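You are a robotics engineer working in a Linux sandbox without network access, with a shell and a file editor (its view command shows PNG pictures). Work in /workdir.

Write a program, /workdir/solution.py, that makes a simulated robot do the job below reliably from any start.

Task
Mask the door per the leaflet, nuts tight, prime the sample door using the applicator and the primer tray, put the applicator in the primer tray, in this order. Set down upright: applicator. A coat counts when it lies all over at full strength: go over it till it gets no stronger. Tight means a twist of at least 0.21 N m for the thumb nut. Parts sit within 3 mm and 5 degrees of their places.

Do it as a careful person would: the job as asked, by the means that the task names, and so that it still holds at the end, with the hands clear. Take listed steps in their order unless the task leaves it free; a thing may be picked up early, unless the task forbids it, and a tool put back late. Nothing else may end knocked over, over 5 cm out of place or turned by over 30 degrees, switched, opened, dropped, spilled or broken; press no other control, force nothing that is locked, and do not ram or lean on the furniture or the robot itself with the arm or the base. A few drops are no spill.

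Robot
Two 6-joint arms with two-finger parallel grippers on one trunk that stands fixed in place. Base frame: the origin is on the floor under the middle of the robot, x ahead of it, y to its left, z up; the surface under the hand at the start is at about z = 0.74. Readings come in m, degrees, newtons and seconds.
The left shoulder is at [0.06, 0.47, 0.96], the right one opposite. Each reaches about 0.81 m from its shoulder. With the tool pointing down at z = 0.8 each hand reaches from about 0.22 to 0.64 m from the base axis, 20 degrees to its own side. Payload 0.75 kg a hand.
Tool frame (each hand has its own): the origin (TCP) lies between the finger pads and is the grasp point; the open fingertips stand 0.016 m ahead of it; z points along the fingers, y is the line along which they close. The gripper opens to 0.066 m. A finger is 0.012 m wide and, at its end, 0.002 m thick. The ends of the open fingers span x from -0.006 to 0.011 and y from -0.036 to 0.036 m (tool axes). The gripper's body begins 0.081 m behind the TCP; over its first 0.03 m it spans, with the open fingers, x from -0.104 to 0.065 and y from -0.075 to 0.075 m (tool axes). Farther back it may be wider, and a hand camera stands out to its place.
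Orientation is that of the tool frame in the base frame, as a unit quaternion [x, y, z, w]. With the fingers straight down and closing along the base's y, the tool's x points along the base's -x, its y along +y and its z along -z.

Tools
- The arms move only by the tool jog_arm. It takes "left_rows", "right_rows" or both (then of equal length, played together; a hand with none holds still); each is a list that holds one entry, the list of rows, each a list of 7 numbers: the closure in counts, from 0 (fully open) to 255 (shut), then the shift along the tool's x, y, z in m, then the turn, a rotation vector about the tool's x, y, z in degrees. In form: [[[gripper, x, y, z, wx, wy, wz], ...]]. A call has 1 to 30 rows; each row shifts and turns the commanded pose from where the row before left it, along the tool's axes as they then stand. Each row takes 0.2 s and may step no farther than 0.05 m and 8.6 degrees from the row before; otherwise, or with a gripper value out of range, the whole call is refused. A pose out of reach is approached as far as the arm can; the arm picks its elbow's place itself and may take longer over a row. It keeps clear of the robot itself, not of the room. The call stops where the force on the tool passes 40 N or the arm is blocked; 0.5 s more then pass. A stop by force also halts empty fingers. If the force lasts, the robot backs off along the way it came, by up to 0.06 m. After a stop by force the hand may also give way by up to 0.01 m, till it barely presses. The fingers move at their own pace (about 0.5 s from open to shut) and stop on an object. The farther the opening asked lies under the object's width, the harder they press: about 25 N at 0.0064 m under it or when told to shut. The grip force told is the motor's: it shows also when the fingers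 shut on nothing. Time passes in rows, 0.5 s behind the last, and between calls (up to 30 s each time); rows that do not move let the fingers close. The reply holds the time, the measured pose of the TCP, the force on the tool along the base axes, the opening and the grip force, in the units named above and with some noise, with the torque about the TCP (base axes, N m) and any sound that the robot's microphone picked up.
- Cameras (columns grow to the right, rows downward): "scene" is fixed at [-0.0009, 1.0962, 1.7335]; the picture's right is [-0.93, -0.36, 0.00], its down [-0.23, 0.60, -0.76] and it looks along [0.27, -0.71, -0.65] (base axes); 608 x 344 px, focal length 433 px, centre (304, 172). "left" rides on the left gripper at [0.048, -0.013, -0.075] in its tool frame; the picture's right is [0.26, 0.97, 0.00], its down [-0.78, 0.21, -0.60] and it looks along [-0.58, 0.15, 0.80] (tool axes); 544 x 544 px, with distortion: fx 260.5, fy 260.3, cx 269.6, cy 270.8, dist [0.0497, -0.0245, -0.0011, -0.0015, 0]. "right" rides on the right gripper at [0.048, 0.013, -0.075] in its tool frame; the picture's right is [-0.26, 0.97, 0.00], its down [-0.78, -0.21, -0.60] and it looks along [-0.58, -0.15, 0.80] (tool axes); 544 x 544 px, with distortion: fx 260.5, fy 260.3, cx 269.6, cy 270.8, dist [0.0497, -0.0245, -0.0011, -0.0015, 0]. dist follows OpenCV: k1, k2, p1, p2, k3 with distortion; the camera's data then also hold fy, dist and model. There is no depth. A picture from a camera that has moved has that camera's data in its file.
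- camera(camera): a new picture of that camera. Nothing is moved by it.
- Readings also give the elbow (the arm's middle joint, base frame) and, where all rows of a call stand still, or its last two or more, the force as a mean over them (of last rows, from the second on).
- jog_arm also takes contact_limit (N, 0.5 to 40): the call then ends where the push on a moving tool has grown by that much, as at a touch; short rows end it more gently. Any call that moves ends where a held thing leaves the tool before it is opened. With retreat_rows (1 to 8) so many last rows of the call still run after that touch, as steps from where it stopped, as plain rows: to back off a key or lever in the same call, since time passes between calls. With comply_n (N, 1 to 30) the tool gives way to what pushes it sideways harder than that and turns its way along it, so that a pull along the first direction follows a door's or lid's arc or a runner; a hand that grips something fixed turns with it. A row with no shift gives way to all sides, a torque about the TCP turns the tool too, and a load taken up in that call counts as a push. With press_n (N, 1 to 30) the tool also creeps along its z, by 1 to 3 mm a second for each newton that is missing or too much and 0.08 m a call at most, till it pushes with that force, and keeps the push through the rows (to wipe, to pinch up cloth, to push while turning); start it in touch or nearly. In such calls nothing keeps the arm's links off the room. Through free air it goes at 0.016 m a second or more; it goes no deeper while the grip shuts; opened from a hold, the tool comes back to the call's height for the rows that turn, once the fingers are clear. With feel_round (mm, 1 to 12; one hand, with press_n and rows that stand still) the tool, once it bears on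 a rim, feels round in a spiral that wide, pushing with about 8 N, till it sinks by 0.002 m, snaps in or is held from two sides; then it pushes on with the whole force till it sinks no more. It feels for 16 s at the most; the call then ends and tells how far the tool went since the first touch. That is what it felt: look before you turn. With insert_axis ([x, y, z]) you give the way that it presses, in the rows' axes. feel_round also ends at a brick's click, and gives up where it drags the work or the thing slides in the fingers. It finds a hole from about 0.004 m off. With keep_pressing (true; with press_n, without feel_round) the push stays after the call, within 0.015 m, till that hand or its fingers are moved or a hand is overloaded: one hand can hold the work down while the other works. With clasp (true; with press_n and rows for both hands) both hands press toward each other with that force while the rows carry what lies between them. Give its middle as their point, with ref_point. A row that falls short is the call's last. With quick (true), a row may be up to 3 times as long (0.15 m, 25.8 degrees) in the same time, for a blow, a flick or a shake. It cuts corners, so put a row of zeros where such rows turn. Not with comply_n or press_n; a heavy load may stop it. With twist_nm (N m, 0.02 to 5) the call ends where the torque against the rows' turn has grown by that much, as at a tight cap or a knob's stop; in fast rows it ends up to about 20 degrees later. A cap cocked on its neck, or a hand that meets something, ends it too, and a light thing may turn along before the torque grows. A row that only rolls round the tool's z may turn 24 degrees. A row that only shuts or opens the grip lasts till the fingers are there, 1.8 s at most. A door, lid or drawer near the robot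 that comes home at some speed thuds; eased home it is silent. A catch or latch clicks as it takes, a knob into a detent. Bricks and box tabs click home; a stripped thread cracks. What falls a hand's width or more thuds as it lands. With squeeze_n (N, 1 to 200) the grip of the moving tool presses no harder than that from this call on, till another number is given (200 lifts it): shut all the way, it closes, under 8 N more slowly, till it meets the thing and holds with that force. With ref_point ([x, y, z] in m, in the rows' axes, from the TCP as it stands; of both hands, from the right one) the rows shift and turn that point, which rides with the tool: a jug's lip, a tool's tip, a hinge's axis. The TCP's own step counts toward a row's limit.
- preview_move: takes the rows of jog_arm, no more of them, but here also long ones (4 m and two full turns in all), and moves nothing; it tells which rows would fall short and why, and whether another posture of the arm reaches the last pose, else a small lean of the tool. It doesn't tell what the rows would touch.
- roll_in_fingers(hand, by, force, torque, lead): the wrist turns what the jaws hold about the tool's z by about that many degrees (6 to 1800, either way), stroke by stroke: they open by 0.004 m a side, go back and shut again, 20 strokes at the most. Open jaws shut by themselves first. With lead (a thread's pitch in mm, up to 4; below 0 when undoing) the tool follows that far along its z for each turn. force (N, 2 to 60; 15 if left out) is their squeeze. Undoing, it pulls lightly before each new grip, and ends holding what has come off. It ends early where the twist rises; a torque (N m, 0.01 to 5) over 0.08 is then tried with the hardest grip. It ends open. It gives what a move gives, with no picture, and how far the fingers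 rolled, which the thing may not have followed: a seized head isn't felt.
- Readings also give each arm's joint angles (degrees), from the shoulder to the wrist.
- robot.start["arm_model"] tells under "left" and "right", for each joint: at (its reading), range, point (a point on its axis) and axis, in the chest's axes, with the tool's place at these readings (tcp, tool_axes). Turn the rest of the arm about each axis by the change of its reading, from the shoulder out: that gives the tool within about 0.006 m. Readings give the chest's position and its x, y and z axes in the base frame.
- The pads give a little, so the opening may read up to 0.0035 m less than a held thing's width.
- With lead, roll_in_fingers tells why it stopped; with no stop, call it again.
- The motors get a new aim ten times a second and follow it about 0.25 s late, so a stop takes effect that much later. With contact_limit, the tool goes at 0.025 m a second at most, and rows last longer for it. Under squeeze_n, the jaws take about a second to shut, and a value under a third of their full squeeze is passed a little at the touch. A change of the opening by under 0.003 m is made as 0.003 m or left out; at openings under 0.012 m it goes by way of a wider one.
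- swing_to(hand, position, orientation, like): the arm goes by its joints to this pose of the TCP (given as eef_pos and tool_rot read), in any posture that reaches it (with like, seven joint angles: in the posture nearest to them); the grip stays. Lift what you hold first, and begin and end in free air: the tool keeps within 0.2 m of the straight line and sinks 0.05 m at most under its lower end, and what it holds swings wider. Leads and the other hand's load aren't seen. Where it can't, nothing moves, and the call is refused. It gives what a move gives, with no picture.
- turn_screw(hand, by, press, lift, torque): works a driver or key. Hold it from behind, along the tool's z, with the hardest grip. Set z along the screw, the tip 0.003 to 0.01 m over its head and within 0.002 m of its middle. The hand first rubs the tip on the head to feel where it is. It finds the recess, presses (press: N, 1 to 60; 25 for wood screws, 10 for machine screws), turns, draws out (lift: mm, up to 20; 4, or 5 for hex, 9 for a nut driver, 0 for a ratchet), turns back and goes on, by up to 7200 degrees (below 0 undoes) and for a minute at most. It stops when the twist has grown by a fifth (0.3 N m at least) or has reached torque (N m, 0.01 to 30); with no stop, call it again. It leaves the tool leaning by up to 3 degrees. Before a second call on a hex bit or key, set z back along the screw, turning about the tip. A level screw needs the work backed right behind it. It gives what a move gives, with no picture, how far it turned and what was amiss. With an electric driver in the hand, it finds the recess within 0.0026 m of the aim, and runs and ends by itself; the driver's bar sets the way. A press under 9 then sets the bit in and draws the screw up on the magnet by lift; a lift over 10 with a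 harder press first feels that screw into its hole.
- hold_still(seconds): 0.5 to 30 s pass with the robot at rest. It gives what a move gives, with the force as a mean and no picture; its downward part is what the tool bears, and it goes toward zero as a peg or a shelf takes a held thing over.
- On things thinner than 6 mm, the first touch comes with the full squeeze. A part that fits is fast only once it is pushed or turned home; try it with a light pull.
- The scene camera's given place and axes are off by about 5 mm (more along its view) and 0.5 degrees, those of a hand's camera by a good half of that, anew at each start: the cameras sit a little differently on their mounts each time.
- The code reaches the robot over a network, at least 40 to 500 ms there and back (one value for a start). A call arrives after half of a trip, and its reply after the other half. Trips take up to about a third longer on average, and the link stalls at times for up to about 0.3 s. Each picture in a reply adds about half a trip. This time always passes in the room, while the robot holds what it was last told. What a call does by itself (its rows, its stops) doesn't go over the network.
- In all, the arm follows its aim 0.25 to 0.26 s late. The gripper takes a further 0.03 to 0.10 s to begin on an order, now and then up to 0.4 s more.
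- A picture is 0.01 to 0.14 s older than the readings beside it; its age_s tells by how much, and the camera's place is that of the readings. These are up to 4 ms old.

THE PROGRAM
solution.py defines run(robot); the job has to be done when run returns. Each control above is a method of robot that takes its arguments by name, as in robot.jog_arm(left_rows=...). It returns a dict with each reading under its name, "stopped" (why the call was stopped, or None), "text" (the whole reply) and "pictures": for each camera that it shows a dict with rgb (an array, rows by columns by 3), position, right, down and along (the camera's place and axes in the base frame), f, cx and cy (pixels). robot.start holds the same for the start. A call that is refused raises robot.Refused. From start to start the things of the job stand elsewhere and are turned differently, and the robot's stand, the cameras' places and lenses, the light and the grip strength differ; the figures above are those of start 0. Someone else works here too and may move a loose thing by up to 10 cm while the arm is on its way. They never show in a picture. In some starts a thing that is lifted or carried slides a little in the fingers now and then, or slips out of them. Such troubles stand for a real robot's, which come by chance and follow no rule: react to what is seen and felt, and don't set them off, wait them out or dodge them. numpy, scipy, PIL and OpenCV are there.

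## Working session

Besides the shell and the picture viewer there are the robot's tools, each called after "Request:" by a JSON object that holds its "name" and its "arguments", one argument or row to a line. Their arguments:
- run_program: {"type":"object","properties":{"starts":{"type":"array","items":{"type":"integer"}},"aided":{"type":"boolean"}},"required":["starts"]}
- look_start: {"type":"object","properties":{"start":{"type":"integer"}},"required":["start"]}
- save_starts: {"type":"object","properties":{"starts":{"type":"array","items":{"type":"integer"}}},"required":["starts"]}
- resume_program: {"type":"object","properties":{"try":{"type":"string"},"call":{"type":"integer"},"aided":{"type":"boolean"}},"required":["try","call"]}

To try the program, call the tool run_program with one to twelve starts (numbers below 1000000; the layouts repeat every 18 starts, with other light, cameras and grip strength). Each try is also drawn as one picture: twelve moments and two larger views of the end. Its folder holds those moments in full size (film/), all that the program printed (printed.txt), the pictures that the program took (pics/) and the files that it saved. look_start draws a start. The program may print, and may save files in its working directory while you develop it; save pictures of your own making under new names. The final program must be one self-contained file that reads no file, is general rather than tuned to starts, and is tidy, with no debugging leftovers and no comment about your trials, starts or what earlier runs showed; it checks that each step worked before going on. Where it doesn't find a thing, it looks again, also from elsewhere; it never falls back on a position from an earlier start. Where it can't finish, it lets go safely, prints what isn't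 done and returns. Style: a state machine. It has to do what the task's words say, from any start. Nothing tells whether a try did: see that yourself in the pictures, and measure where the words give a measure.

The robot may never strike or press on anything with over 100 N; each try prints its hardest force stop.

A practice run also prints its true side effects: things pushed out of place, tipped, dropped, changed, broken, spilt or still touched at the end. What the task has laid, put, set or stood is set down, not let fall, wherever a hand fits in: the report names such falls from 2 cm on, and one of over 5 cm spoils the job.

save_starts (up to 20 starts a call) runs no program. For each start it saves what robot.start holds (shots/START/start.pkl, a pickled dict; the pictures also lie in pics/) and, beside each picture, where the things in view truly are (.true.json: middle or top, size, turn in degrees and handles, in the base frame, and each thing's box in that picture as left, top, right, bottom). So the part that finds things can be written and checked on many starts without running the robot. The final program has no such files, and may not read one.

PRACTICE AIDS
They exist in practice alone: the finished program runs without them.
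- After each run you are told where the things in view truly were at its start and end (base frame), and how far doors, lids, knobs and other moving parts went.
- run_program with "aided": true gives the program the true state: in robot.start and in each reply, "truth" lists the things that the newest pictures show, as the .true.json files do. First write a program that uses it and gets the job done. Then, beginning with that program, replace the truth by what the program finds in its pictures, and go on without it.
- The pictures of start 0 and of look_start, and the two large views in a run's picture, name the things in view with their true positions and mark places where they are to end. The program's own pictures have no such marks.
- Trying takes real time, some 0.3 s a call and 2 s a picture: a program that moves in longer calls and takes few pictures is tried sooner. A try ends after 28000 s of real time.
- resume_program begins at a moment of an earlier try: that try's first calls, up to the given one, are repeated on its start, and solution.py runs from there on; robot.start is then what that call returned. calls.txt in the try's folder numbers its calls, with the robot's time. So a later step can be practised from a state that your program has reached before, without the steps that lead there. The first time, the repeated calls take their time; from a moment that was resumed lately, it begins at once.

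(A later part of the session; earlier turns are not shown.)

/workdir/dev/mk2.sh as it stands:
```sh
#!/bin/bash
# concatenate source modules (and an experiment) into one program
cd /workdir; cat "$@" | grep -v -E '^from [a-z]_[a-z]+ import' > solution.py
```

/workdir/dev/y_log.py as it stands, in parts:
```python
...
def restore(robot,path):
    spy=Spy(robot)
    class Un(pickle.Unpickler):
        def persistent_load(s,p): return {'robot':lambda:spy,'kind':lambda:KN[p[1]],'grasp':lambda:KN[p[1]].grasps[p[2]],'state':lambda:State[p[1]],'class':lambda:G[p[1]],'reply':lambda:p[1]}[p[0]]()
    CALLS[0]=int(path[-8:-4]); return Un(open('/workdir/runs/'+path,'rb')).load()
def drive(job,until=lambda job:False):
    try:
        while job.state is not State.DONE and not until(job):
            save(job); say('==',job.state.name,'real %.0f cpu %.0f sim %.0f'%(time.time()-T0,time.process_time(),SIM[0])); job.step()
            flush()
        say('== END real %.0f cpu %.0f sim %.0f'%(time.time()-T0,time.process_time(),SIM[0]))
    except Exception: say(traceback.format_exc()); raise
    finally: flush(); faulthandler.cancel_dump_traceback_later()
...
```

```bash
cd /workdir && cat src/d_arm.py src/e_bench.py
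```

```text
from c_eye import *


# ---------------------------------------------------------------- one arm

OPEN_WIDTH = 0.066
CAMERA_PLACE = np.array([0.0482, -0.0128, -0.0746])  # in the left tool's frame; the right one is its mirror image


def lofted(sections, spacing):
    """Points on the skin of a body along the tool's z, given by sections (z, x0, x1, y0, y1)."""
    sections = np.array(sections)
    points = []
    for near, far in zip(sections, sections[1:]):
        for z, x0, x1, y0, y1 in np.linspace(near, far, 2 + int(abs(far[0] - near[0]) / spacing)):
            xs, ys = (np.linspace(a, b, 2 + int((b - a) / spacing)) for a, b in ((x0, x1), (y0, y1)))
            points += [(x, y, z) for x in xs for y in ys if x in (x0, x1) or y in (y0, y1) or z == sections[0, 0]]
    return np.unique(np.round(points, 5), axis=0)


FINGER = lofted([(0.016, -0.003, 0.009, 0.0, 0.003), (-0.036, -0.014, 0.018, 0.002, 0.028)], 0.006)
KNUCKLE = lofted([(-0.036, -0.014, 0.018, 0.002, 0.028), (-0.050, -0.017, 0.031, 0.003, 0.031),
                  (-0.081, -0.021, 0.026, 0.004, 0.035)], 0.012)
RAIL = lofted([(-0.064, -0.03, -0.02, -0.08, 0.08), (-0.1, -0.03, -0.02, -0.08, 0.08)], 0.02)
BODY = np.concatenate([lofted([(near, *span), (far, *span)], 0.018) for near, far, *span in (
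    (-0.081, -0.105, -0.024, 0.024, -0.075, 0.075), (-0.081, -0.150, -0.104, -0.030, -0.026, 0.026),
    (-0.070, -0.105, 0.030, 0.065, -0.030, 0.030), (-0.105, -0.230, -0.030, 0.030, -0.030, 0.030))])


def finger_solids(width):
    return [(part + (0, width / 2, 0)) * (1, side, 1) for part in (FINGER, KNUCKLE) for side in (1, -1)]


@functools.lru_cache(None)
def hand_points(width):
    """Points on the hand, each with the room that it wants besides as a fourth number."""
    parts = zip(finger_solids(width) + [BODY], (0, 0, 0.003, 0.003, 0.007))
    return np.concatenate([np.c_[points, np.full(len(points), room)] for points, room in parts])


def closure_for(width):
    return int(np.clip(round(255 * (1 - width / OPEN_WIDTH)), 0, 255))


class Arm:
    """An arm with its hand camera: corrects its readings by a calibration and leads its joints past friction."""

    # Joint zeros, shoulder place and tilt, camera mount, sag of the joints under load.
    USUAL = np.r_[np.zeros(17), np.array([0, -0.02, -0.09, -0.19, -0.09, 0]) * DEG]
    SPREAD = np.r_[np.array([3, 1.5, 1, 3, 2, 2.5]) * DEG, 0.03, 0.03, 0.005, [0.5 * DEG] * 2,
                   [0.004] * 3, [0.25 * DEG] * 3, np.array([1e-3, 0.03, 0.08, 0.15, 0.1, 1e-3]) * DEG]
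    GIVE = np.array([0.45, 0.41, 0.23, 2.0, 0.62, 0.0]) * DEG  # of the joints' drives, per newton metre

    def __init__(self, robot, name, base):
        self.robot, self.name = robot, name
        self.side = 1 if name == 'left' else -1
        self.shoulder = np.array(robot.start['arm_model'][name]['point'][1])
        self.base = base
        self.errors = self.USUAL.copy()
        self.sightings = []
        self.closure = self.closure_sent = 0
        self.parked = False
        self.load = self.grasp = self.hold = None
        self.note(robot.start)
        picture = robot.start['pictures'][name]
        tool, camera = self.root @ forward(self.read), camera_pose(picture)
        self.mount = frame(tool[:3, :3].T @ camera[:3, :3], CAMERA_PLACE * (1, self.side, 1))
        self.camera_offset = (camera - tool @ self.mount)[:3, 3]  # between the pictures' data and the readings
        self.cast = colour_cast(picture['rgb'])
        self.aim = self.read.copy()

    def note(self, reply):
        """Takes in the readings of a reply, merging the joint angles and the pose for their digits."""
        self.reply = reply
        self.root = frame(np.array(reply['chest axes']).T, reply['chest position']) @ frame(at=self.shoulder)
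        q = np.delete(reply[f'{self.name}_joint angles'], 2) * DEG * np.where([1, 0, 0, 1, 0, 1], -self.side, 1)
        tool = frame(Rotation.from_quat(reply[f'{self.name}_tool_rot']).as_matrix(), reply[f'{self.name}_eef_pos'])
        weight = np.repeat([10.0, 0.9], 3)
        slopes = jacobian(q) * weight[:, None]
        miss = change_of(forward(q), inverse(self.root) @ tool) * weight
        self.read = q + np.linalg.solve(slopes.T @ slopes + np.eye(6), slopes.T @ miss)
        self.width = reply[f'{self.name}_width']

    # -- calibration

    def true_joints(self, read, errors):
        return read + errors[:6] + errors[17:] * gravity_load(read)

    def true_root(self, errors):
        return nudged(self.base @ self.root, np.r_[errors[6:11], 0])

    def tool_at(self, read, errors=None):
        errors = self.errors if errors is None else errors
        return self.true_root(errors) @ forward(self.true_joints(read, errors))

    def camera_at(self, read, errors=None):
        errors = self.errors if errors is None else errors
        return self.tool_at(read, errors) @ nudged(self.mount, errors[11:17])

    @property
    def tool(self):
        return self.tool_at(self.read)

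    def solve(self, tool, leeway=0.0):
        """The readings at which the tool truly has this pose; None where the arm cannot get there."""
        q = backward(inverse(self.true_root(self.errors)) @ tool)
        if q is None:
            return None
        read = 2 * q - self.true_joints(q, self.errors)
        return read if (read > JOINT_LOW - leeway).all() and (read < JOINT_HIGH + leeway).all() else None

    def bearing(self, point):
        """The heading from the shoulder to a point."""
        x, y, _ = point - self.true_root(self.errors)[:3, 3]
        return np.arctan2(y, x)

    def nearest(self, tool, leeway):
        """The readings for this pose, drawn in toward the shoulder as far as need be."""
        inward = -rot_z(self.bearing(tool[:3, 3]))[:, 0]
        reads = (self.solve(shifted(tool, pull * inward), leeway) for pull in 0.001 * np.arange(11) ** 2)
        return next((read for read in reads if read is not None), None)

    def calibrate(self):
        """Fits the errors of the arm and its camera to all its sightings of the door."""
        def misses(scaled):
            errors = self.USUAL + scaled * self.SPREAD
            return np.concatenate([scaled] + [weight @ change_of(np.eye(4), self.camera_at(read, errors) @ door)
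                                              for read, door, weight in self.sightings])

        result = least_squares(misses, (self.errors - self.USUAL) / self.SPREAD, loss='soft_l1', f_scale=2, max_nfev=15)
        self.errors = self.USUAL + result.x * self.SPREAD

    def sight(self, view, fit):
        doubt = 4 * np.linalg.inv(fit.information + np.eye(6)) + np.diag(np.repeat([2e-4, 8e-4], 3) ** 2)
        self.sightings.append((view.read, inverse(view.pose) @ fit.pose, np.linalg.cholesky(np.linalg.inv(doubt)).T))
        self.calibrate()

    def look(self):
        picture = self.robot.camera(camera=self.name)['pictures'][self.name]
        read = backward(inverse(self.root) @ shifted(camera_pose(picture), -self.camera_offset) @ inverse(self.mount))
        view = View(picture, self.camera_at(read), self.cast)
        view.read = read
        return view.past([apply(self.tool_at(read), s) for s in finger_solids(self.width) + [RAIL]])

    # -- motion

    def slack(self, q):
        """How far the command lies from each joint when its friction bears nothing."""
        load = gravity_load(q)
        return np.array([0, 0.17 - 0.185 * load[1], -0.15, -load[3], -0.11 - 0.5 * load[4], 0]) * DEG

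    def breakaway(self, q, way):
        """How much farther it must lie for the joint to move this way."""
        load = gravity_load(q)[1]
        rising = [0.16, 0.35 + 0.066 * load, 0.38, 0.18, 0.25, 0.08]
        falling = [0.17, 0.3 + 0.15 * load, 0.42, 0.18, 0.26, 0.08]
        return way * np.where(way > 0, rising, falling) * DEG

    def felt_aim(self):
        """Where the command stands, judged from the motors' force."""
        _, points, axes = linkage(self.read)
        force = self.reply.get(f'{self.name}_mean force', self.reply[f'{self.name}_contact_force'])
        strain = np.cross(axes, points[3] - points) @ force + axes @ self.reply[f'{self.name}_ft_torque']
        return self.read + self.slack(self.read) - strain * self.GIVE

    def send(self, aims):
        """Plays commanded joint angles as rows, after the fingers have gone to their closure."""
        rows, last = [[self.closure] + [0.0] * 6] * (self.closure != self.closure_sent), forward(self.aim)
        for aim in aims:
            step = inverse(last) @ forward(aim)
            turn = vector_of(step[:3, :3])
            parts = 1 + int(max(np.linalg.norm(step[:3, 3]) / 0.049, np.linalg.norm(turn) / (8.5 * DEG)))
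            for k in range(parts):
                shift = turn_of(-turn * k / parts) @ step[:3, 3] / parts
                rows.append([self.closure, *np.round(np.r_[shift, turn / parts / DEG], 7).tolist()])
            last = forward(aim)
        self.aim, self.closure_sent, self.parked = np.array(aims[-1]), self.closure, False
        for k in range(0, len(rows), 30):
            self.note(self.robot.jog_arm(**{f'{self.name}_rows': [rows[k:k + 30]]}))
            if self.reply['stopped']:
                self.aim = self.felt_aim()
                raise Stopped(f'the {self.name} arm was stopped: {self.reply["stopped"]}')

    def led(self, path):
        """The commands that take the joints through these readings."""
        aims, far, way = [], self.read, np.zeros(6)
        for q in path:
            way = np.where(np.abs(q - far) > 0.06 * DEG, np.sign(q - far), way)
            far = np.where((q - far) * way > 0, q, far)
            aims.append(q + self.slack(q) + self.breakaway(q, way))
        return aims

    def play(self, path, rest=True, free=True):
        """Moves through joint readings, one a row; at rest no joint is left creeping.

        Only in free air does the motors' force tell where the command stands.
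        """
        if free:
            self.aim = self.felt_aim()
        aims = self.led(path)
        if rest:
            aims += [aims[-1]] * 2 + [path[-1] + self.slack(path[-1])] * 4
        self.send(aims)

    def swing(self, stops, pace=1.0, rest=True):
        """Goes by the joints from stop to stop, easing into each."""
        path = []
        for start, end in zip([self.read, *stops], stops):
            places = [forward(q)[:3, 3] for q in np.linspace(start, end, 9)]
            length = np.linalg.norm(np.diff(places, axis=0), axis=1).sum()
            count = 2 + int(max(length / 0.028, np.abs(end - start).max() / (5 * DEG)) / pace)
            path += list(start + np.outer(1 - np.cos(np.arange(1, count + 1) * np.pi / count), end - start) / 2)
        self.play(path, rest)

    def trace(self, poses, **options):
        """Moves the tool through these poses, one a row."""
        path = [self.nearest(pose, 6 * DEG) for pose in poses]
        if any(q is None for q in path):
            raise Trouble(f'the {self.name} arm does not reach')
        self.play(path, **options)

    def glide(self, end, step=0.006, **options):
        self.trace(line(self.tool, end, step), **options)

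    def settle(self, goal, tolerance, point=np.zeros(3), swivel=0.03, tries=6):
        """Corrects with as few joints as will do, till a point that rides with the tool is at its place.

        An error of heading counts as a shift at the swivel's distance.
        """
        weight = np.array([1, 1, 0.5, 0.035, 0.035, swivel])
        for _ in range(tries):
            tool = self.tool
            miss = change_of(tool @ frame(at=point), goal @ frame(at=point)) * weight
            if np.linalg.norm(miss) < tolerance:
                return True
            slopes = np.array([change_of(tool @ frame(at=point), self.tool_at(self.read + 1e-4 * e) @ frame(at=point))
                               for e in np.eye(6)]).T * 1e4 * weight[:, None]
            options = []
            for used in itertools.product((0, 1), (0, 1) if abs(miss[2]) > 0.0015 else (0,), *[(0, 1)] * 4):
                step = np.linalg.lstsq(slopes * used, miss, rcond=1e-6)[0] * used
                options.append((np.sum((slopes @ step - miss) ** 2) + sum(used) * 0.00025 ** 2, step))
            self.play([self.read + min(options, key=lambda option: option[0])[1]])
        return False

    @property
    def holding(self):
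        return self.load is not None and self.width > self.grasp.span - 0.006

    def grip(self, width):
        self.closure = closure_for(width)
        self.send([self.aim] * 2)
from d_arm import *


# ---------------------------------------------------------------- things and the room between them

class Grasp:
    """A way to hold a thing: the tool's pose in the thing's frame, and the thing's width there."""

    def __init__(self, kind, heading, lean, span, drawback):
        axes = pointing(heading, lean)
        self.tool = frame(axes, kind.grip - axes @ kind.pad)
        self.heading, self.lean, self.span = heading, lean, span
        self.opening = min(OPEN_WIDTH, span + 0.022)
        self.usual = -45 * DEG < lean < 60 * DEG  # the others are for a thing that has toppled
        self.cost = drawback + 0.5 * (lean / (45 * DEG)) ** 2 + 8 * (not self.usual)


class Kind:
    """A sort of thing. The pad point of the fingers goes to its grip point; it looks the same after a period.

    When it falls, it may topple by one of the given turns.
    """

    def __init__(self, name, count, shape, period, grip=None, pad=None, ways=(), topples=()):
        self.name, self.count, self.shape, self.period = name, count, shape, period
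        self.rests = [np.eye(4)]
        for turn in topples:
            points = shape.points @ turn.T
            self.rests.append(frame(turn, -np.r_[points.mean(0)[:2], points[:, 2].min()]))
        self.grip, self.pad = np.array(grip), np.array(pad)
        leans = range(-77, 78, 7) if topples else range(-42, 57, 7)
        self.grasps = sorted((Grasp(self, heading * DEG, lean * DEG, span, drawback) for heading, span, drawback in ways
                              for lean in leans), key=lambda grasp: grasp.cost)

    def alike(self, pose, period=None):
        """This pose turned about its upright by each number of periods."""
        return [pose @ frame(rot_z(turn)) for turn in np.arange(0, 359 * DEG, period or self.period or 20 * DEG)]


END = Kind('end shield', 2, END_SHIELD, 180 * DEG, (0, 0, 0.013), (0.003, 0, 0.012), [(0, 0.013, 0)])
SIDE = Kind('side shield', 2, SIDE_SHIELD, 360 * DEG, (0, HANDLE_Y, 0.015), (0.003, 0, 0.012),
            [(0, 0.014, 0), (180, 0.014, 0)])
THUMB_NUT = Kind('thumb nut', 2, NUT, 0, (0, 0, 0.0228), (0.002, 0, 0.008),
                 [(0, 0.0277, 0)], [rot_y(74 * DEG), rot_y(180 * DEG)])
PAD_TOOL = Kind('applicator', 1, APPLICATOR, 180 * DEG, (0, 0, 0.040), (0.003, 0, 0.004),
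                [(0, 0.022, 0), (90, 0.044, 0.3)], [rot_x(102 * DEG), rot_y(101 * DEG)])
PRIMER_TRAY = Kind('primer tray', 1, TRAY, 180 * DEG)
KINDS = (SIDE, END, PRIMER_TRAY, PAD_TOOL, THUMB_NUT)


class Thing:
    def __init__(self, kind, pose):
        self.kind, self.pose = kind, pose
        self.mounted = self.wet = False

    def solids(self):
        return [apply(self.pose, solid) for solid in self.kind.shape.solids]

    def boxes(self):
        return [(self.pose, low, high) for low, high in self.kind.shape.boxes]


class Space:
    """The room over the table that some boxes leave; each box is a pose with a low and a high corner."""

    def __init__(self, boxes):
        self.boxes = boxes
        self.axes = np.array([pose[:3, :3] for pose, _, _ in boxes])
        self.middles = np.array([apply(pose, np.add(low, high) / 2) for pose, low, high in boxes])
        self.halves = np.array([np.subtract(high, low) / 2 for _, low, high in boxes])
        self.extents = np.einsum('bij,bj->bi', np.abs(self.axes), self.halves) + 0.04

    def clearance(self, pose, points, table=True):
        """The least gap, up to 0.03, that these points leave beyond the room they want."""
        room, points = points[:, 3], apply(pose, points[:, :3])
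        gap = min(0.03, (points[:, 2] - room).min()) if table else 0.03
        near = ((self.middles + self.extents > points.min(0)) & (self.middles - self.extents < points.max(0))).all(1)
        for axes, middle, half in zip(self.axes[near], self.middles[near], self.halves[near]):
            beyond = np.abs((points - middle) @ axes) - half
            distance = np.linalg.norm(np.maximum(beyond, 0), axis=1) + np.minimum(beyond.max(1), 0)
            gap = min(gap, (distance - room).min())
        return gap


def fixed_boxes(base):
    """The jig with its door and posts, and the robot's own stand."""
    boxes = [(np.eye(4), (-0.120, -0.125, 0), (0.120, 0.125, 0.012)),
             (np.eye(4), (-0.098, -0.125, 0), (0.098, 0.125, DOOR_TOP)),
             (base, (-0.3, -0.6, 0.5), (0.19, 0.6, 0.82))]
    for x, y in itertools.product((-POST_X, POST_X), (-PIN_Y, 0, PIN_Y)):
        boxes += [(frame(at=(x, y, 0)), (-0.009, -0.009, 0), (0.009, 0.009, DOOR_TOP)),
                  (frame(at=(x, y, 0)), (-0.004, -0.004, 0), (0.004, 0.004, STUD_TOP))]
    return boxes


# ---------------------------------------------------------------- finding

TABLE_LOW, TABLE_HIGH = np.array([-0.23, -0.58]), np.array([0.40, 0.68])
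FLOORS = (0, PRIMER_TOP, PANEL_TOP, DOOR_TOP + 2 * PLATE, STUD_TOP)
LEVEL, ASKEW = (0.001, 0.005, 0.005), (0.008, 0.15, 0.15)  # how far the height and the tilt of a guess may be off
CLEAR_FIT = 0.65


def filled(shape, pose, views):
    """The share of a shape's visible area that has its colour; a mere sliver of it counts for little."""
    right = total = 20
    for view in views:
        body = view.cover([apply(pose, s) for s in shape.solids])
        area, sliver = ~grown(~body, 3) & ~view.hidden(shape.colour), 0.003 * body.sum()
        if shape.colour == 'black':
            area &= ~view.cover([apply(pose, shape.face)])
        if shape.colour == 'orange':  # where it gleams, it looks like wood or paler
            area &= view.masks['orange'] | ~view.masks['wood'] & (view.rgb[..., 0] < 245)
        right, total = right + sliver + (area & view.masks[shape.colour]).sum(), total + sliver + area.sum()
    return right / total


def wrong_way_round(shape, pose, views):
    """Tells whether the colour is stronger at a shape's holes than across its long axis from them."""
    spots = apply(pose, [shape.holes * (1, side, 1) + PLATE * UP for side in (1, -1)])
    strength = np.full(2, 50.0)
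    for view in views:
        pixels, depth = view.project(spots)
        seen = ((depth > 0.03) & (sample(view.blind.astype(np.float32), pixels, 1) < 0.01)).all(0)
        strength += np.maximum(view.contrast(shape.colour, pixels)[:, seen], 0).sum(1)
    return strength[0] > 1.15 * strength[1]


def refit(kind, guess, views, reaches=(16, 8, 4, 3), doubt=LEVEL):
    """The fit of a thing that rests near this pose, or None if the views do not show it there."""
    turning = 0.2 if kind.period or guess[2, 2] < 0.9 else 1e-4
    fit = Fit(kind.shape, guess, views, [0.02, 0.02, *doubt, turning], reaches)
    fill = filled(kind.shape, fit.pose, views)
    fit.quality = fit.share * fill
    return fit if fit.sound and fill > 0.65 and not wrong_way_round(kind.shape, fit.pose, views) else None


def clearest(views, point, count):
    """The nearest views that show this point."""
    def shows(view):
        pixel, depth = view.project(point)
        return depth > 0.05 and sample(view.blind.astype(np.float32), pixel[None, None], 1)[0, 0] < 0.5

    return sorted(filter(shows, views), key=lambda view: np.linalg.norm(view.pose[:3, 3] - point))[:count]


def likely_places(kind, views, rest, low=TABLE_LOW, high=TABLE_HIGH):
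    """Poses at which the views may show a thing of this kind: the resting pose, shifted and turned on its level."""
    colour, points, level = kind.shape.colour, np.concatenate(kind.shape.solids), kind.shape.prisms[0][2]
    yaws, count = (np.arange(0, 180, 4) * DEG, 5) if kind.period else ([0.0], 16)
    turns = np.arange(0, max(kind.period - DEG, DEG), 180 * DEG)
    if kind is PRIMER_TRAY:
        colour, level, turns = 'pale', PRIMER_TOP, (0, 90 * DEG)
        points = np.c_[rectangle(0.096, 0.086), [level] * 4]
    if rest[2, 2] < 0.9:
        count, turns = 5, np.arange(8) * 45 * DEG
    polygon = cv2.convexHull(np.float32(apply(rest, points)[:, :2]))[:, 0]
    places = best_places(views, colour, polygon, apply(rest, level * UP)[2], low, high, yaws, count)
    return [place @ frame(rot_z(turn)) @ rest for score, place in places if score > 0.25 for turn in turns]


def leaflet_boxes(views):
    """The leaflet leans back from the pale strip at its foot."""
    _, foot = best_places(views, 'pale', rectangle(0.012, 0.42), 0.006, (0.15, -0.42), (0.36, 0.42),
                          np.arange(-20, 21, 2) * DEG, 1)[0]
    return [(foot @ frame(rot_y(27 * DEG)), (-0.012, -0.23, 0), (0.1, 0.23, 0.31))]


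# ---------------------------------------------------------------- planning

REGRASP_COST = 2.8
CRUISE_HEIGHT = 0.068  # clears any loose thing, wherever it may have been moved


def effort(read):
    """Grows as joints come near their limits."""
    if read is None:
        return np.inf
    margin = np.minimum(read - JOINT_LOW, JOINT_HIGH - read) / DEG
    return (np.exp(-margin / 12) + 2 * np.exp(-margin / 4)).sum()


def backed_off(tool):
    return shifted(tool, 0.02 * UP - 0.045 * tool[:3, 2])


def strain_at(arm, tool):
    """How awkward it is to work with the tool at this pose; infinite where the arm cannot."""
    cost = effort(arm.solve(tool)) if tool[2, 2] < -0.3 else np.inf
    return cost if cost < np.inf and arm.solve(shifted(tool, 0.03 * UP)) is not None else np.inf


def tightness(tool, opening, space):
    """How cramped the open hand is on its way to this pose; infinite where it would touch something."""
    hand, back = hand_points(opening), backed_off(tool)
    gap = space.clearance(tool, hand)
    if gap > 0.001:
        gap = min(gap, space.clearance((tool + back) / 2, hand), space.clearance(back, hand))
    return np.exp(-gap / 0.003) if gap > 0.001 else np.inf


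def cheapest(options, surcharge):
    """Of options that begin with their cost, the one that costs least with its surcharge; None if none will do."""
    best = (np.inf,)
    for option in sorted(options, key=lambda option: option[0]):
        if option[0] >= best[0]:
            break
        total = option[0] + surcharge(*option[1:])
        if total < best[0]:
            best = (total, *option[1:])
    return best if best[0] < np.inf else None


class Station:
    """Where a thing is to be worked with: choices, each a list of its poses that all have to be within reach."""

    def __init__(self, choices, space):
        self.choices, self.space = choices, space
        self.known = {}

    def best(self, arm, grasp):
        """The cost and the poses of the choice that is easiest with this arm and grasp."""
        if (arm, grasp) not in self.known:
            options = [(max(strain_at(arm, pose @ grasp.tool) for pose in poses), poses) for poses in self.choices]
            self.known[arm, grasp] = cheapest(options, lambda poses: max(
                tightness(pose @ grasp.tool, grasp.opening, self.space) for pose in poses)) or (np.inf, None)
        return self.known[arm, grasp]


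def best_leg(arms, kind, stations, later=()):
    """Cost, arm and grasp that serve these stations best without letting go, and the later ones if they can."""
    best = np.inf, None, None
    for grasp, arm in itertools.product(kind.grasps, arms):
        cost = grasp.cost
        for station, most in [(s, np.inf) for s in stations] + [(s, REGRASP_COST) for s in later]:
            if cost < best[0]:
                cost += min(most, station.best(arm, grasp)[0])
        if cost < best[0]:
            best = cost, arm, grasp
    return best


def sighted(arm, axes, target, distance):
    """The tool's pose with these axes at which its camera sees the target past the fingers."""
    return frame(axes, target - axes @ (arm.mount[:3, 3] + distance * np.array([-0.28, 0, 0.96])))


def viewpoint(arm, space, target, distance, lean=10 * DEG, swerve=0.0):
    """A free pose for a look at the target, as near as can be to this lean and this swerve from the arm's line."""
    options = []
    for more, turn in itertools.product(np.arange(-20, 46, 10) * DEG, np.arange(-80, 81, 20) * DEG):
        tool = sighted(arm, pointing(arm.bearing(target) + swerve + turn, lean + more), target, distance)
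        options.append((effort(arm.solve(tool)) + more ** 2 + 0.5 * turn ** 2, tool))
    best = cheapest(options, lambda tool: 0 if space.clearance(tool, hand_points(OPEN_WIDTH)) > 0.025 else np.inf)


def route(arm, goal, space, points):
    """The lowest way to a pose on which these points of the tool and its load stay clear, as joint readings.

    Next to a tight start or goal it may be as tight as there.
    """
    def between(first, last):
        count = 3 + int(np.abs(last - first).max() / (2.5 * DEG))
        return [arm.tool_at(read) for read in np.linspace(first, last, count)]

    def lowest(tool):
        return apply(tool, points[:, :3])[:, 2].min()

    def clear(tool, widening):
        wanted = [gap + widening * max(0, np.linalg.norm((tool - end)[:2, 3]) - 0.03) for end, gap in ends]
        return space.clearance(tool, points) >= min(0.02, *wanted)

    ends = [(tool, space.clearance(tool, points) - 0.002) for tool in (arm.tool, goal)]
    last = arm.nearest(goal, 4 * DEG)
    if last is None:
        raise Trouble(f'the {arm.name} arm does not reach')
    hang = max(end[2, 3] - lowest(end) for end, _ in ends)
    for widening, height in itertools.product((0.2, 0.05, 0), np.arange(CRUISE_HEIGHT + hang, 0.42, 0.012)):
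        up, over = (arm.nearest(shifted(end, (height - end[2, 3]) * UP), 4 * DEG) if end[2, 3] < height else read
                    for (end, _), read in zip(ends, (arm.read, last)))
        if up is not None and over is not None and min(map(lowest, between(up, over))) > CRUISE_HEIGHT - 0.006:
            legs = [(a, b) for a, b in itertools.pairwise([arm.read, up, over, last]) if a is not b]
            if all(clear(tool, widening) for leg in legs for tool in between(*leg)):
                return [stop for _, stop in legs]
    raise Trouble(f'there is no free way for the {arm.name} arm')
```

Request:
{"name": "resume_program", "arguments": {
  "try": "039_start137",
  "call": 114
}}

```text
start 137: the program ran to its end; ended at 445 s after 50 calls; force stops 1, the hardest at 40 N; side effects: none; picture: runs/040_start137/film.png
truly, at the start (base frame, m): end shield middle [0.5, 0.224, 0.75], turned -97.0 degrees; side shield middle [0.552, 0.328, 0.751], turned 2.0 degrees; end shield middle [0.461, -0.17, 0.75], turned -101.0 degrees; side shield middle [0.584, 0.53, 0.751], turned -2.0 degrees; thumb nut middle [0.603, -0.262, 0.754], turned 112.0 degrees; thumb nut middle [0.607, -0.382, 0.754], turned 3.0 degrees; applicator middle [0.362, -0.284, 0.769], turned -123.0 degrees; sample door middle [0.495, 0.03, 0.761], turned -90.0 degrees; primer tray middle [0.489, -0.316, 0.749], turned 88.0 degrees; mask tray top [0.489, -0.316, 0.744], turned 88.0 degrees
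truly, at the end (base frame, m): end shield middle [0.495, 0.129, 0.781], turned -90.0 degrees; side shield middle [0.578, 0.03, 0.781], turned -90.0 degrees; end shield middle [0.495, -0.07, 0.781], turned -90.0 degrees; side shield middle [0.411, 0.029, 0.781], turned 90.0 degrees; thumb nut middle [0.603, -0.262, 0.754], turned 112.0 degrees; thumb nut middle [0.607, -0.382, 0.754], turned 3.0 degrees; applicator middle [0.362, -0.284, 0.769], turned -123.0 degrees; sample door middle [0.495, 0.03, 0.761], turned -90.0 degrees; primer tray middle [0.489, -0.316, 0.749], turned 88.0 degrees; mask tray top [0.489, -0.316, 0.744], turned 88.0 degrees; leaflet middle [0.818, -0.04, 0.873], turned -92.0 degrees
```

```bash
cd /workdir && cat runs/040_start137/out.txt; cat runs/040_start137/printed.txt; sed -n '/^ 11[0-9]/,$p' runs/039_start137/out.txt | head -80
```

```text
 114 == MOUNT real 169 cpu 1 sim 0
 114 take side shield left lean -42 head 180 at [ 57.49 298.62  -0.26] 2
 118   check side shield [-0.06  0.33  0.49 -0.59  0.02 -0.03] 182 0.98 0.98
 120   check side shield [ 0.08  0.08  0.2   0.    0.02 -0.01] 101 1.00 1.00
 123   hold [ 0.06 -1.3  -0.04  0.45  0.04  0.31] True 80 0.96 -1.00 w 0.013 at [ 56.1  301.45  26.05]
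 123   miss [-0.92 -0.39  1.92 -0.28  0.35  0.02] grip 32.6
 127   hold [ 0.11  0.05 -0.03  0.05  0.26 -0.12] True 59 0.72 -1.00 w 0.013 at [86.15  0.1  64.69]
 129   hold [ 0.04 -0.05 -0.04 -0.28 -0.11 -0.2 ] True 61 0.74 -1.00 w 0.013 at [82.22  0.11 51.44]
 131 STOP stopped in row 15 (left hand): the force on the tool passed its limit at 40 N (the readings are from after the stop); the commande [[-5.1, 2.1, -1.4]]
 132   hold [ 0.15 -0.05  0.14 -0.09 -0.    0.21] True 72 0.87 -1.00 w 0.013 at [83.42  1.18 41.55]
 134   hold [-0.24 -0.12 -0.44  0.57 -0.18  0.19] True 66 0.75 -1.00 w 0.013 at [84.41 -0.33 30.79]
 134   release at [84.41 -0.33 30.79]
 138   sits True [-0.33  0.01  0.78 -0.48  0.01  0.86 -0.64  0.01  0.94] 133 0.74 -1.00
 138 == MOUNT real 235 cpu 4 sim 371
 138 take side shield left lean -7 head 0 at [ 89.37 501.33  -0.92] -2
 141   check side shield [-0.47 -0.01  1.96 -0.36  0.14  0.02] 184 0.97 0.97
 143   check side shield [-0.15 -0.02 -0.03 -0.44 -0.02  0.01] 102 0.94 0.93
 147   hold [-0.22  0.41  0.21 -0.43 -0.08 -0.07] True 59 0.92 -1.00 w 0.013 at [ 87.15 501.65  27.25]
 147   miss [ 0.37 -0.18 -0.07 -0.05 -0.08 -0.05] grip 33.1
 150   hold [-0.2   0.08 -0.05 -0.16  0.18 -0.26] True 59 0.92 -1.00 w 0.013 at [-85.86   0.63  69.36]
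 152   hold [-0.02  0.01  0.15 -0.11 -0.06  0.06] True 59 0.92 -1.00 w 0.013 at [-84.8    0.27  53.13]
 156   unsettled [ 0.23 -0.3  -1.04  0.09  0.03 -0.15]
 158   hold [-0.08 -0.06 -0.23  0.1   0.03 -0.04] True 62 0.97 -1.00 w 0.013 at [-83.57   1.04  42.5 ]
 160   hold [ 0.28  0.17 -0.31 -0.45  0.22  0.08] True 59 0.97 -1.00 w 0.013 at [-83.19  -0.46  30.78]
 160   release at [-83.19  -0.46  30.78]
 164   sits True [ 0.24 -0.36  1.76  0.2  -0.36  1.36  0.15 -0.36  0.97] 166 0.93 -1.00
 164 == END real 296 cpu 6 sim 444
 110   hold [ 0.27 -0.01 -0.16 -0.08  0.32  0.07] True 55 0.83 -1.00 w 0.013 at [   1.74 -100.42   31.1 ]
 110   release at [   1.74 -100.42   31.1 ]
 114   sits True [ 1.31 -0.43  0.89  1.31 -0.46 -0.05] 134 0.92 -1.00
 114 == MOUNT real 320 cpu 35 sim 295
 114 take side shield left lean -42 head 180 at [ 57.49 298.62  -0.26] 2
 118   check side shield [-0.11  0.49  0.74 -0.6   0.01 -0.03] 182 0.99 0.99
 120   check side shield [ 0.02 -0.18  0.03 -0.    0.03  0.01] 103 1.01 1.01
 123   hold [ 0.36 -0.74  0.4   0.14 -0.01  0.06] True 84 0.97 -1.00 w 0.013 at [ 56.15 300.29  27.11]
 123   miss [-0.51 -0.53  3.63 -0.4   0.27  0.22] grip 33.0
 127   hold [ 0.09  0.14 -0.03  0.34  0.4  -0.02] True 58 0.68 -1.00 w 0.013 at [86.27 -0.15 68.03]
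 129   hold [ 0.06 -0.18 -0.03 -0.35 -0.29 -0.22] True 71 0.83 -1.00 w 0.013 at [83.65  1.88 50.94]
 133   unsettled [-0.1   1.06 -2.2   0.47  0.28  0.04]
 134 STOP stopped in row 16 (left hand): the force on the tool passed its limit at 40 N (the readings are from after the stop); the commande [[-2.8, 1.8, -1.1]]
 135   hold [0.01 0.01 0.03 0.06 0.04 0.09] True 65 0.74 -1.00 w 0.013 at [83.46  0.95 42.08]
 136 STOP stopped in row 13 (left hand): the force on the tool passed its limit at 40 N (the readings are from after the stop); the commande [[-23.7, 13.5, 1.4]]
 137   hold [ 0.07 -0.01  0.05 -0.03 -0.06  0.29] True 68 0.76 -1.00 w 0.013 at [83.84  0.56 34.89]
 138 STOP stopped in row 3 (left hand): the force on the tool passed its limit at 40 N (the readings are from after the stop); the commanded [[-1.3, -0.7, -2.5]]
 138 !! mount: the left arm was stopped: stopped in row 3 (left hand): the force on the tool passed its limit at 40 N (the readings are from after the stop); the commanded pose is now the measured one
 138 == RECOVER real 387 cpu 38 sim 368
 139 STOP stopped in row 6 (left hand): the force on the tool passed its limit at 40 N (the readings are from after the stop); the commanded [[2.6, -3.5, -3.0]]
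 139 !! recover: the left arm was stopped: stopped in row 6 (left hand): the force on the tool passed its limit at 40 N (the readings are from after the stop); the commanded pose is now the measured one
 139 == RECOVER real 389 cpu 38 sim 370
 140 STOP stopped in row 6 (left hand): the force on the tool passed its limit at 40 N (the readings are from after the stop); the commanded [[4.3, -4.1, -3.0]]
 140 !! recover: the left arm was stopped: stopped in row 6 (left hand): the force on the tool passed its limit at 40 N (the readings are from after the stop); the commanded pose is now the measured one
 140 == RECOVER real 392 cpu 38 sim 372
 141 STOP stopped in row 3 (left hand): the force on the tool passed its limit at 40 N (the readings are from after the stop); the commanded [[0.3, -0.9, -2.7]]
 141 !! recover: the left arm was stopped: stopped in row 3 (left hand): the force on the tool passed its limit at 40 N (the readings are from after the stop); the commanded pose is now the measured one
 141 == RECOVER real 393 cpu 38 sim 374
 142 STOP stopped in row 5 (left hand): the force on the tool passed its limit at 40 N (the readings are from after the stop); the commanded [[-0.5, -0.6, -2.0]]
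 142 !! recover: the left arm was stopped: stopped in row 5 (left hand): the force on the tool passed its limit at 40 N (the readings are from after the stop); the commanded pose is now the measured one
 142 == RECOVER real 395 cpu 38 sim 376
 143 STOP stopped in row 7 (left hand): the force on the tool passed its limit at 40 N (the readings are from after the stop); the commanded [[-1.8, -0.3, -2.4]]
 143 !! recover: the left arm was stopped: stopped in row 7 (left hand): the force on the tool passed its limit at 40 N (the readings are from after the stop); the commanded pose is now the measured one
 143 == GIVE_UP real 397 cpu 38 sim 378
 145   release at [84.46  0.71 30.79]
 147 == FINISH real 408 cpu 38 sim 390
 148 !! not done: putting on the far side shield
 148 !! not done: putting on the near side shield
 148 !! not done: putting on the far thumb nut
 148 !! not done: putting on the near thumb nut
 148 !! not done: tightening the far thumb nut
 148 !! not done: tightening the near thumb nut
 148 !! not done: priming the door
 148 !! not done: putting the applicator in the tray
 148 == END real 412 cpu 38 sim 396
 148 == RSS 273
```

```bash
cd /workdir && ls runs/039_start137/*.pkl; cat > dev/e54.py <<'E'
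from y_log import *
def run(robot):
    job=restore(robot,'039_start137/state_0138.pkl')
    drive(job, lambda j: not j.seats[3].empty)
E
dev/mk2.sh src/[a-g]_*.py dev/y_log.py dev/e54.py; python -c "import ast;ast.parse(open('solution.py').read())"
```

```text
runs/039_start137/log.pkl
runs/039_start137/rep.pkl
runs/039_start137/state_0067.pkl
runs/039_start137/state_0092.pkl
runs/039_start137/state_0114.pkl
runs/039_start137/state_0138.pkl
runs/039_start137/state_0139.pkl
runs/039_start137/state_0140.pkl
runs/039_start137/state_0141.pkl
runs/039_start137/state_0142.pkl
runs/039_start137/state_0143.pkl
runs/039_start137/state_0147.pkl
```

Request:
{"name": "resume_program", "arguments": {
  "try": "039_start137",
  "call": 138
}}

```text
start 137: the program ran to its end; ended at 500 s after 53 calls; force stops 4, the hardest at 40 N; side effects: none; picture: runs/041_start137/film.png
truly, at the start (base frame, m): end shield middle [0.5, 0.224, 0.75], turned -97.0 degrees; side shield middle [0.552, 0.328, 0.751], turned 2.0 degrees; end shield middle [0.461, -0.17, 0.75], turned -101.0 degrees; side shield middle [0.584, 0.53, 0.751], turned -2.0 degrees; thumb nut middle [0.603, -0.262, 0.754], turned 112.0 degrees; thumb nut middle [0.607, -0.382, 0.754], turned 3.0 degrees; applicator middle [0.362, -0.284, 0.769], turned -123.0 degrees; sample door middle [0.495, 0.03, 0.761], turned -90.0 degrees; primer tray middle [0.489, -0.316, 0.749], turned 88.0 degrees; mask tray top [0.489, -0.316, 0.744], turned 88.0 degrees
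truly, at the end (base frame, m): end shield middle [0.495, 0.129, 0.781], turned -90.0 degrees; side shield middle [0.578, 0.03, 0.781], turned -90.0 degrees; end shield middle [0.495, -0.07, 0.781], turned -90.0 degrees; side shield middle [0.411, 0.03, 0.781], turned 90.0 degrees; thumb nut middle [0.603, -0.262, 0.754], turned 112.0 degrees; thumb nut middle [0.607, -0.382, 0.754], turned 3.0 degrees; applicator middle [0.362, -0.284, 0.769], turned -123.0 degrees; sample door middle [0.495, 0.03, 0.761], turned -90.0 degrees; primer tray middle [0.489, -0.316, 0.749], turned 88.0 degrees; mask tray top [0.489, -0.316, 0.744], turned 88.0 degrees; leaflet middle [0.818, -0.04, 0.873], turned -92.0 degrees
```

```bash
cd /workdir && cat runs/041_start137/out.txt | cut -c1-220
```

```text
 138 == RECOVER real 70 cpu 1 sim 0
 139 STOP stopped in row 6 (left hand): the force on the tool passed its limit at 40 N (the readings are from after the stop); the commanded [[2.9, -3.6, -2.2]]
 141   release at [84.4  -0.94 30.82]
 143 == SURVEY real 87 cpu 1 sim 381
 168   locate side shield  12 cpu 2 89 501 -1 t1 n717 q0.86 | 81 0 30 t1 n745 q0.78
 168   locate primer tray  11 cpu 2 -5 -346 -1 t1 n595 q0.57
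 168   locate applicator  4 cpu 0 -132 -314 0 t0 n125 q0.99
 168   locate thumb nut  18 cpu 1 112 -412 0 t0 n182 q0.91 | 108 -292 0 t0 n137 q0.91
 168 stock complete True side  89 501 -1 -1 tilt 1 | side  81 0 30 -90 tilt 1 | prime -5 -346 -1 87 tilt 1 | appli -132 -314 0 57 tilt 0 | thumb 112 -412 0 0 tilt 0 | thumb 108 -292 0 0 tilt 0
 168 == MOUNT real 145 cpu 12 sim 427
 168 take side shield left lean -7 head 0 at [ 89.46 501.35  -1.41] -2
 171   check side shield [-0.39 -0.07  2.17 -0.52  0.23  0.02] 184 0.97 0.97
 173   check side shield [-0.24 -0.01  0.32 -0.74 -0.03 -0.  ] 96 0.91 0.91
 176   hold [-0.33 -0.   -0.19 -0.18  0.02 -0.06] True 62 0.93 -1.00 w 0.013 at [ 87.02 502.1   23.83]
 176   miss [-1.02 -0.23  2.73  0.36  0.24  0.16] grip 32.2
 179   hold [-0.19  0.06  0.05 -0.18  0.14 -0.2 ] True 60 0.91 -1.00 w 0.013 at [-84.    -0.97  69.72]
 181   hold [ 0.01 -0.03 -0.04  0.01 -0.06  0.02] True 61 0.92 -1.00 w 0.013 at [-83.88   0.78  51.02]
 185   hold [ 0.43 -0.01 -0.23  0.05 -0.15 -0.14] True 62 0.94 -1.00 w 0.013 at [-83.33   0.52  41.81]
 187   hold [ 0.03  0.11 -0.41 -0.02  0.31 -0.06] True 61 0.94 -1.00 w 0.013 at [-83.14   0.25  31.25]
 187   release at [-83.14   0.25  31.25]
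 191   sits True [-0.38  0.29  1.8  -0.29  0.29  1.43 -0.2   0.29  1.06] 172 0.92 -1.00
 191 == END real 215 cpu 15 sim 499
```

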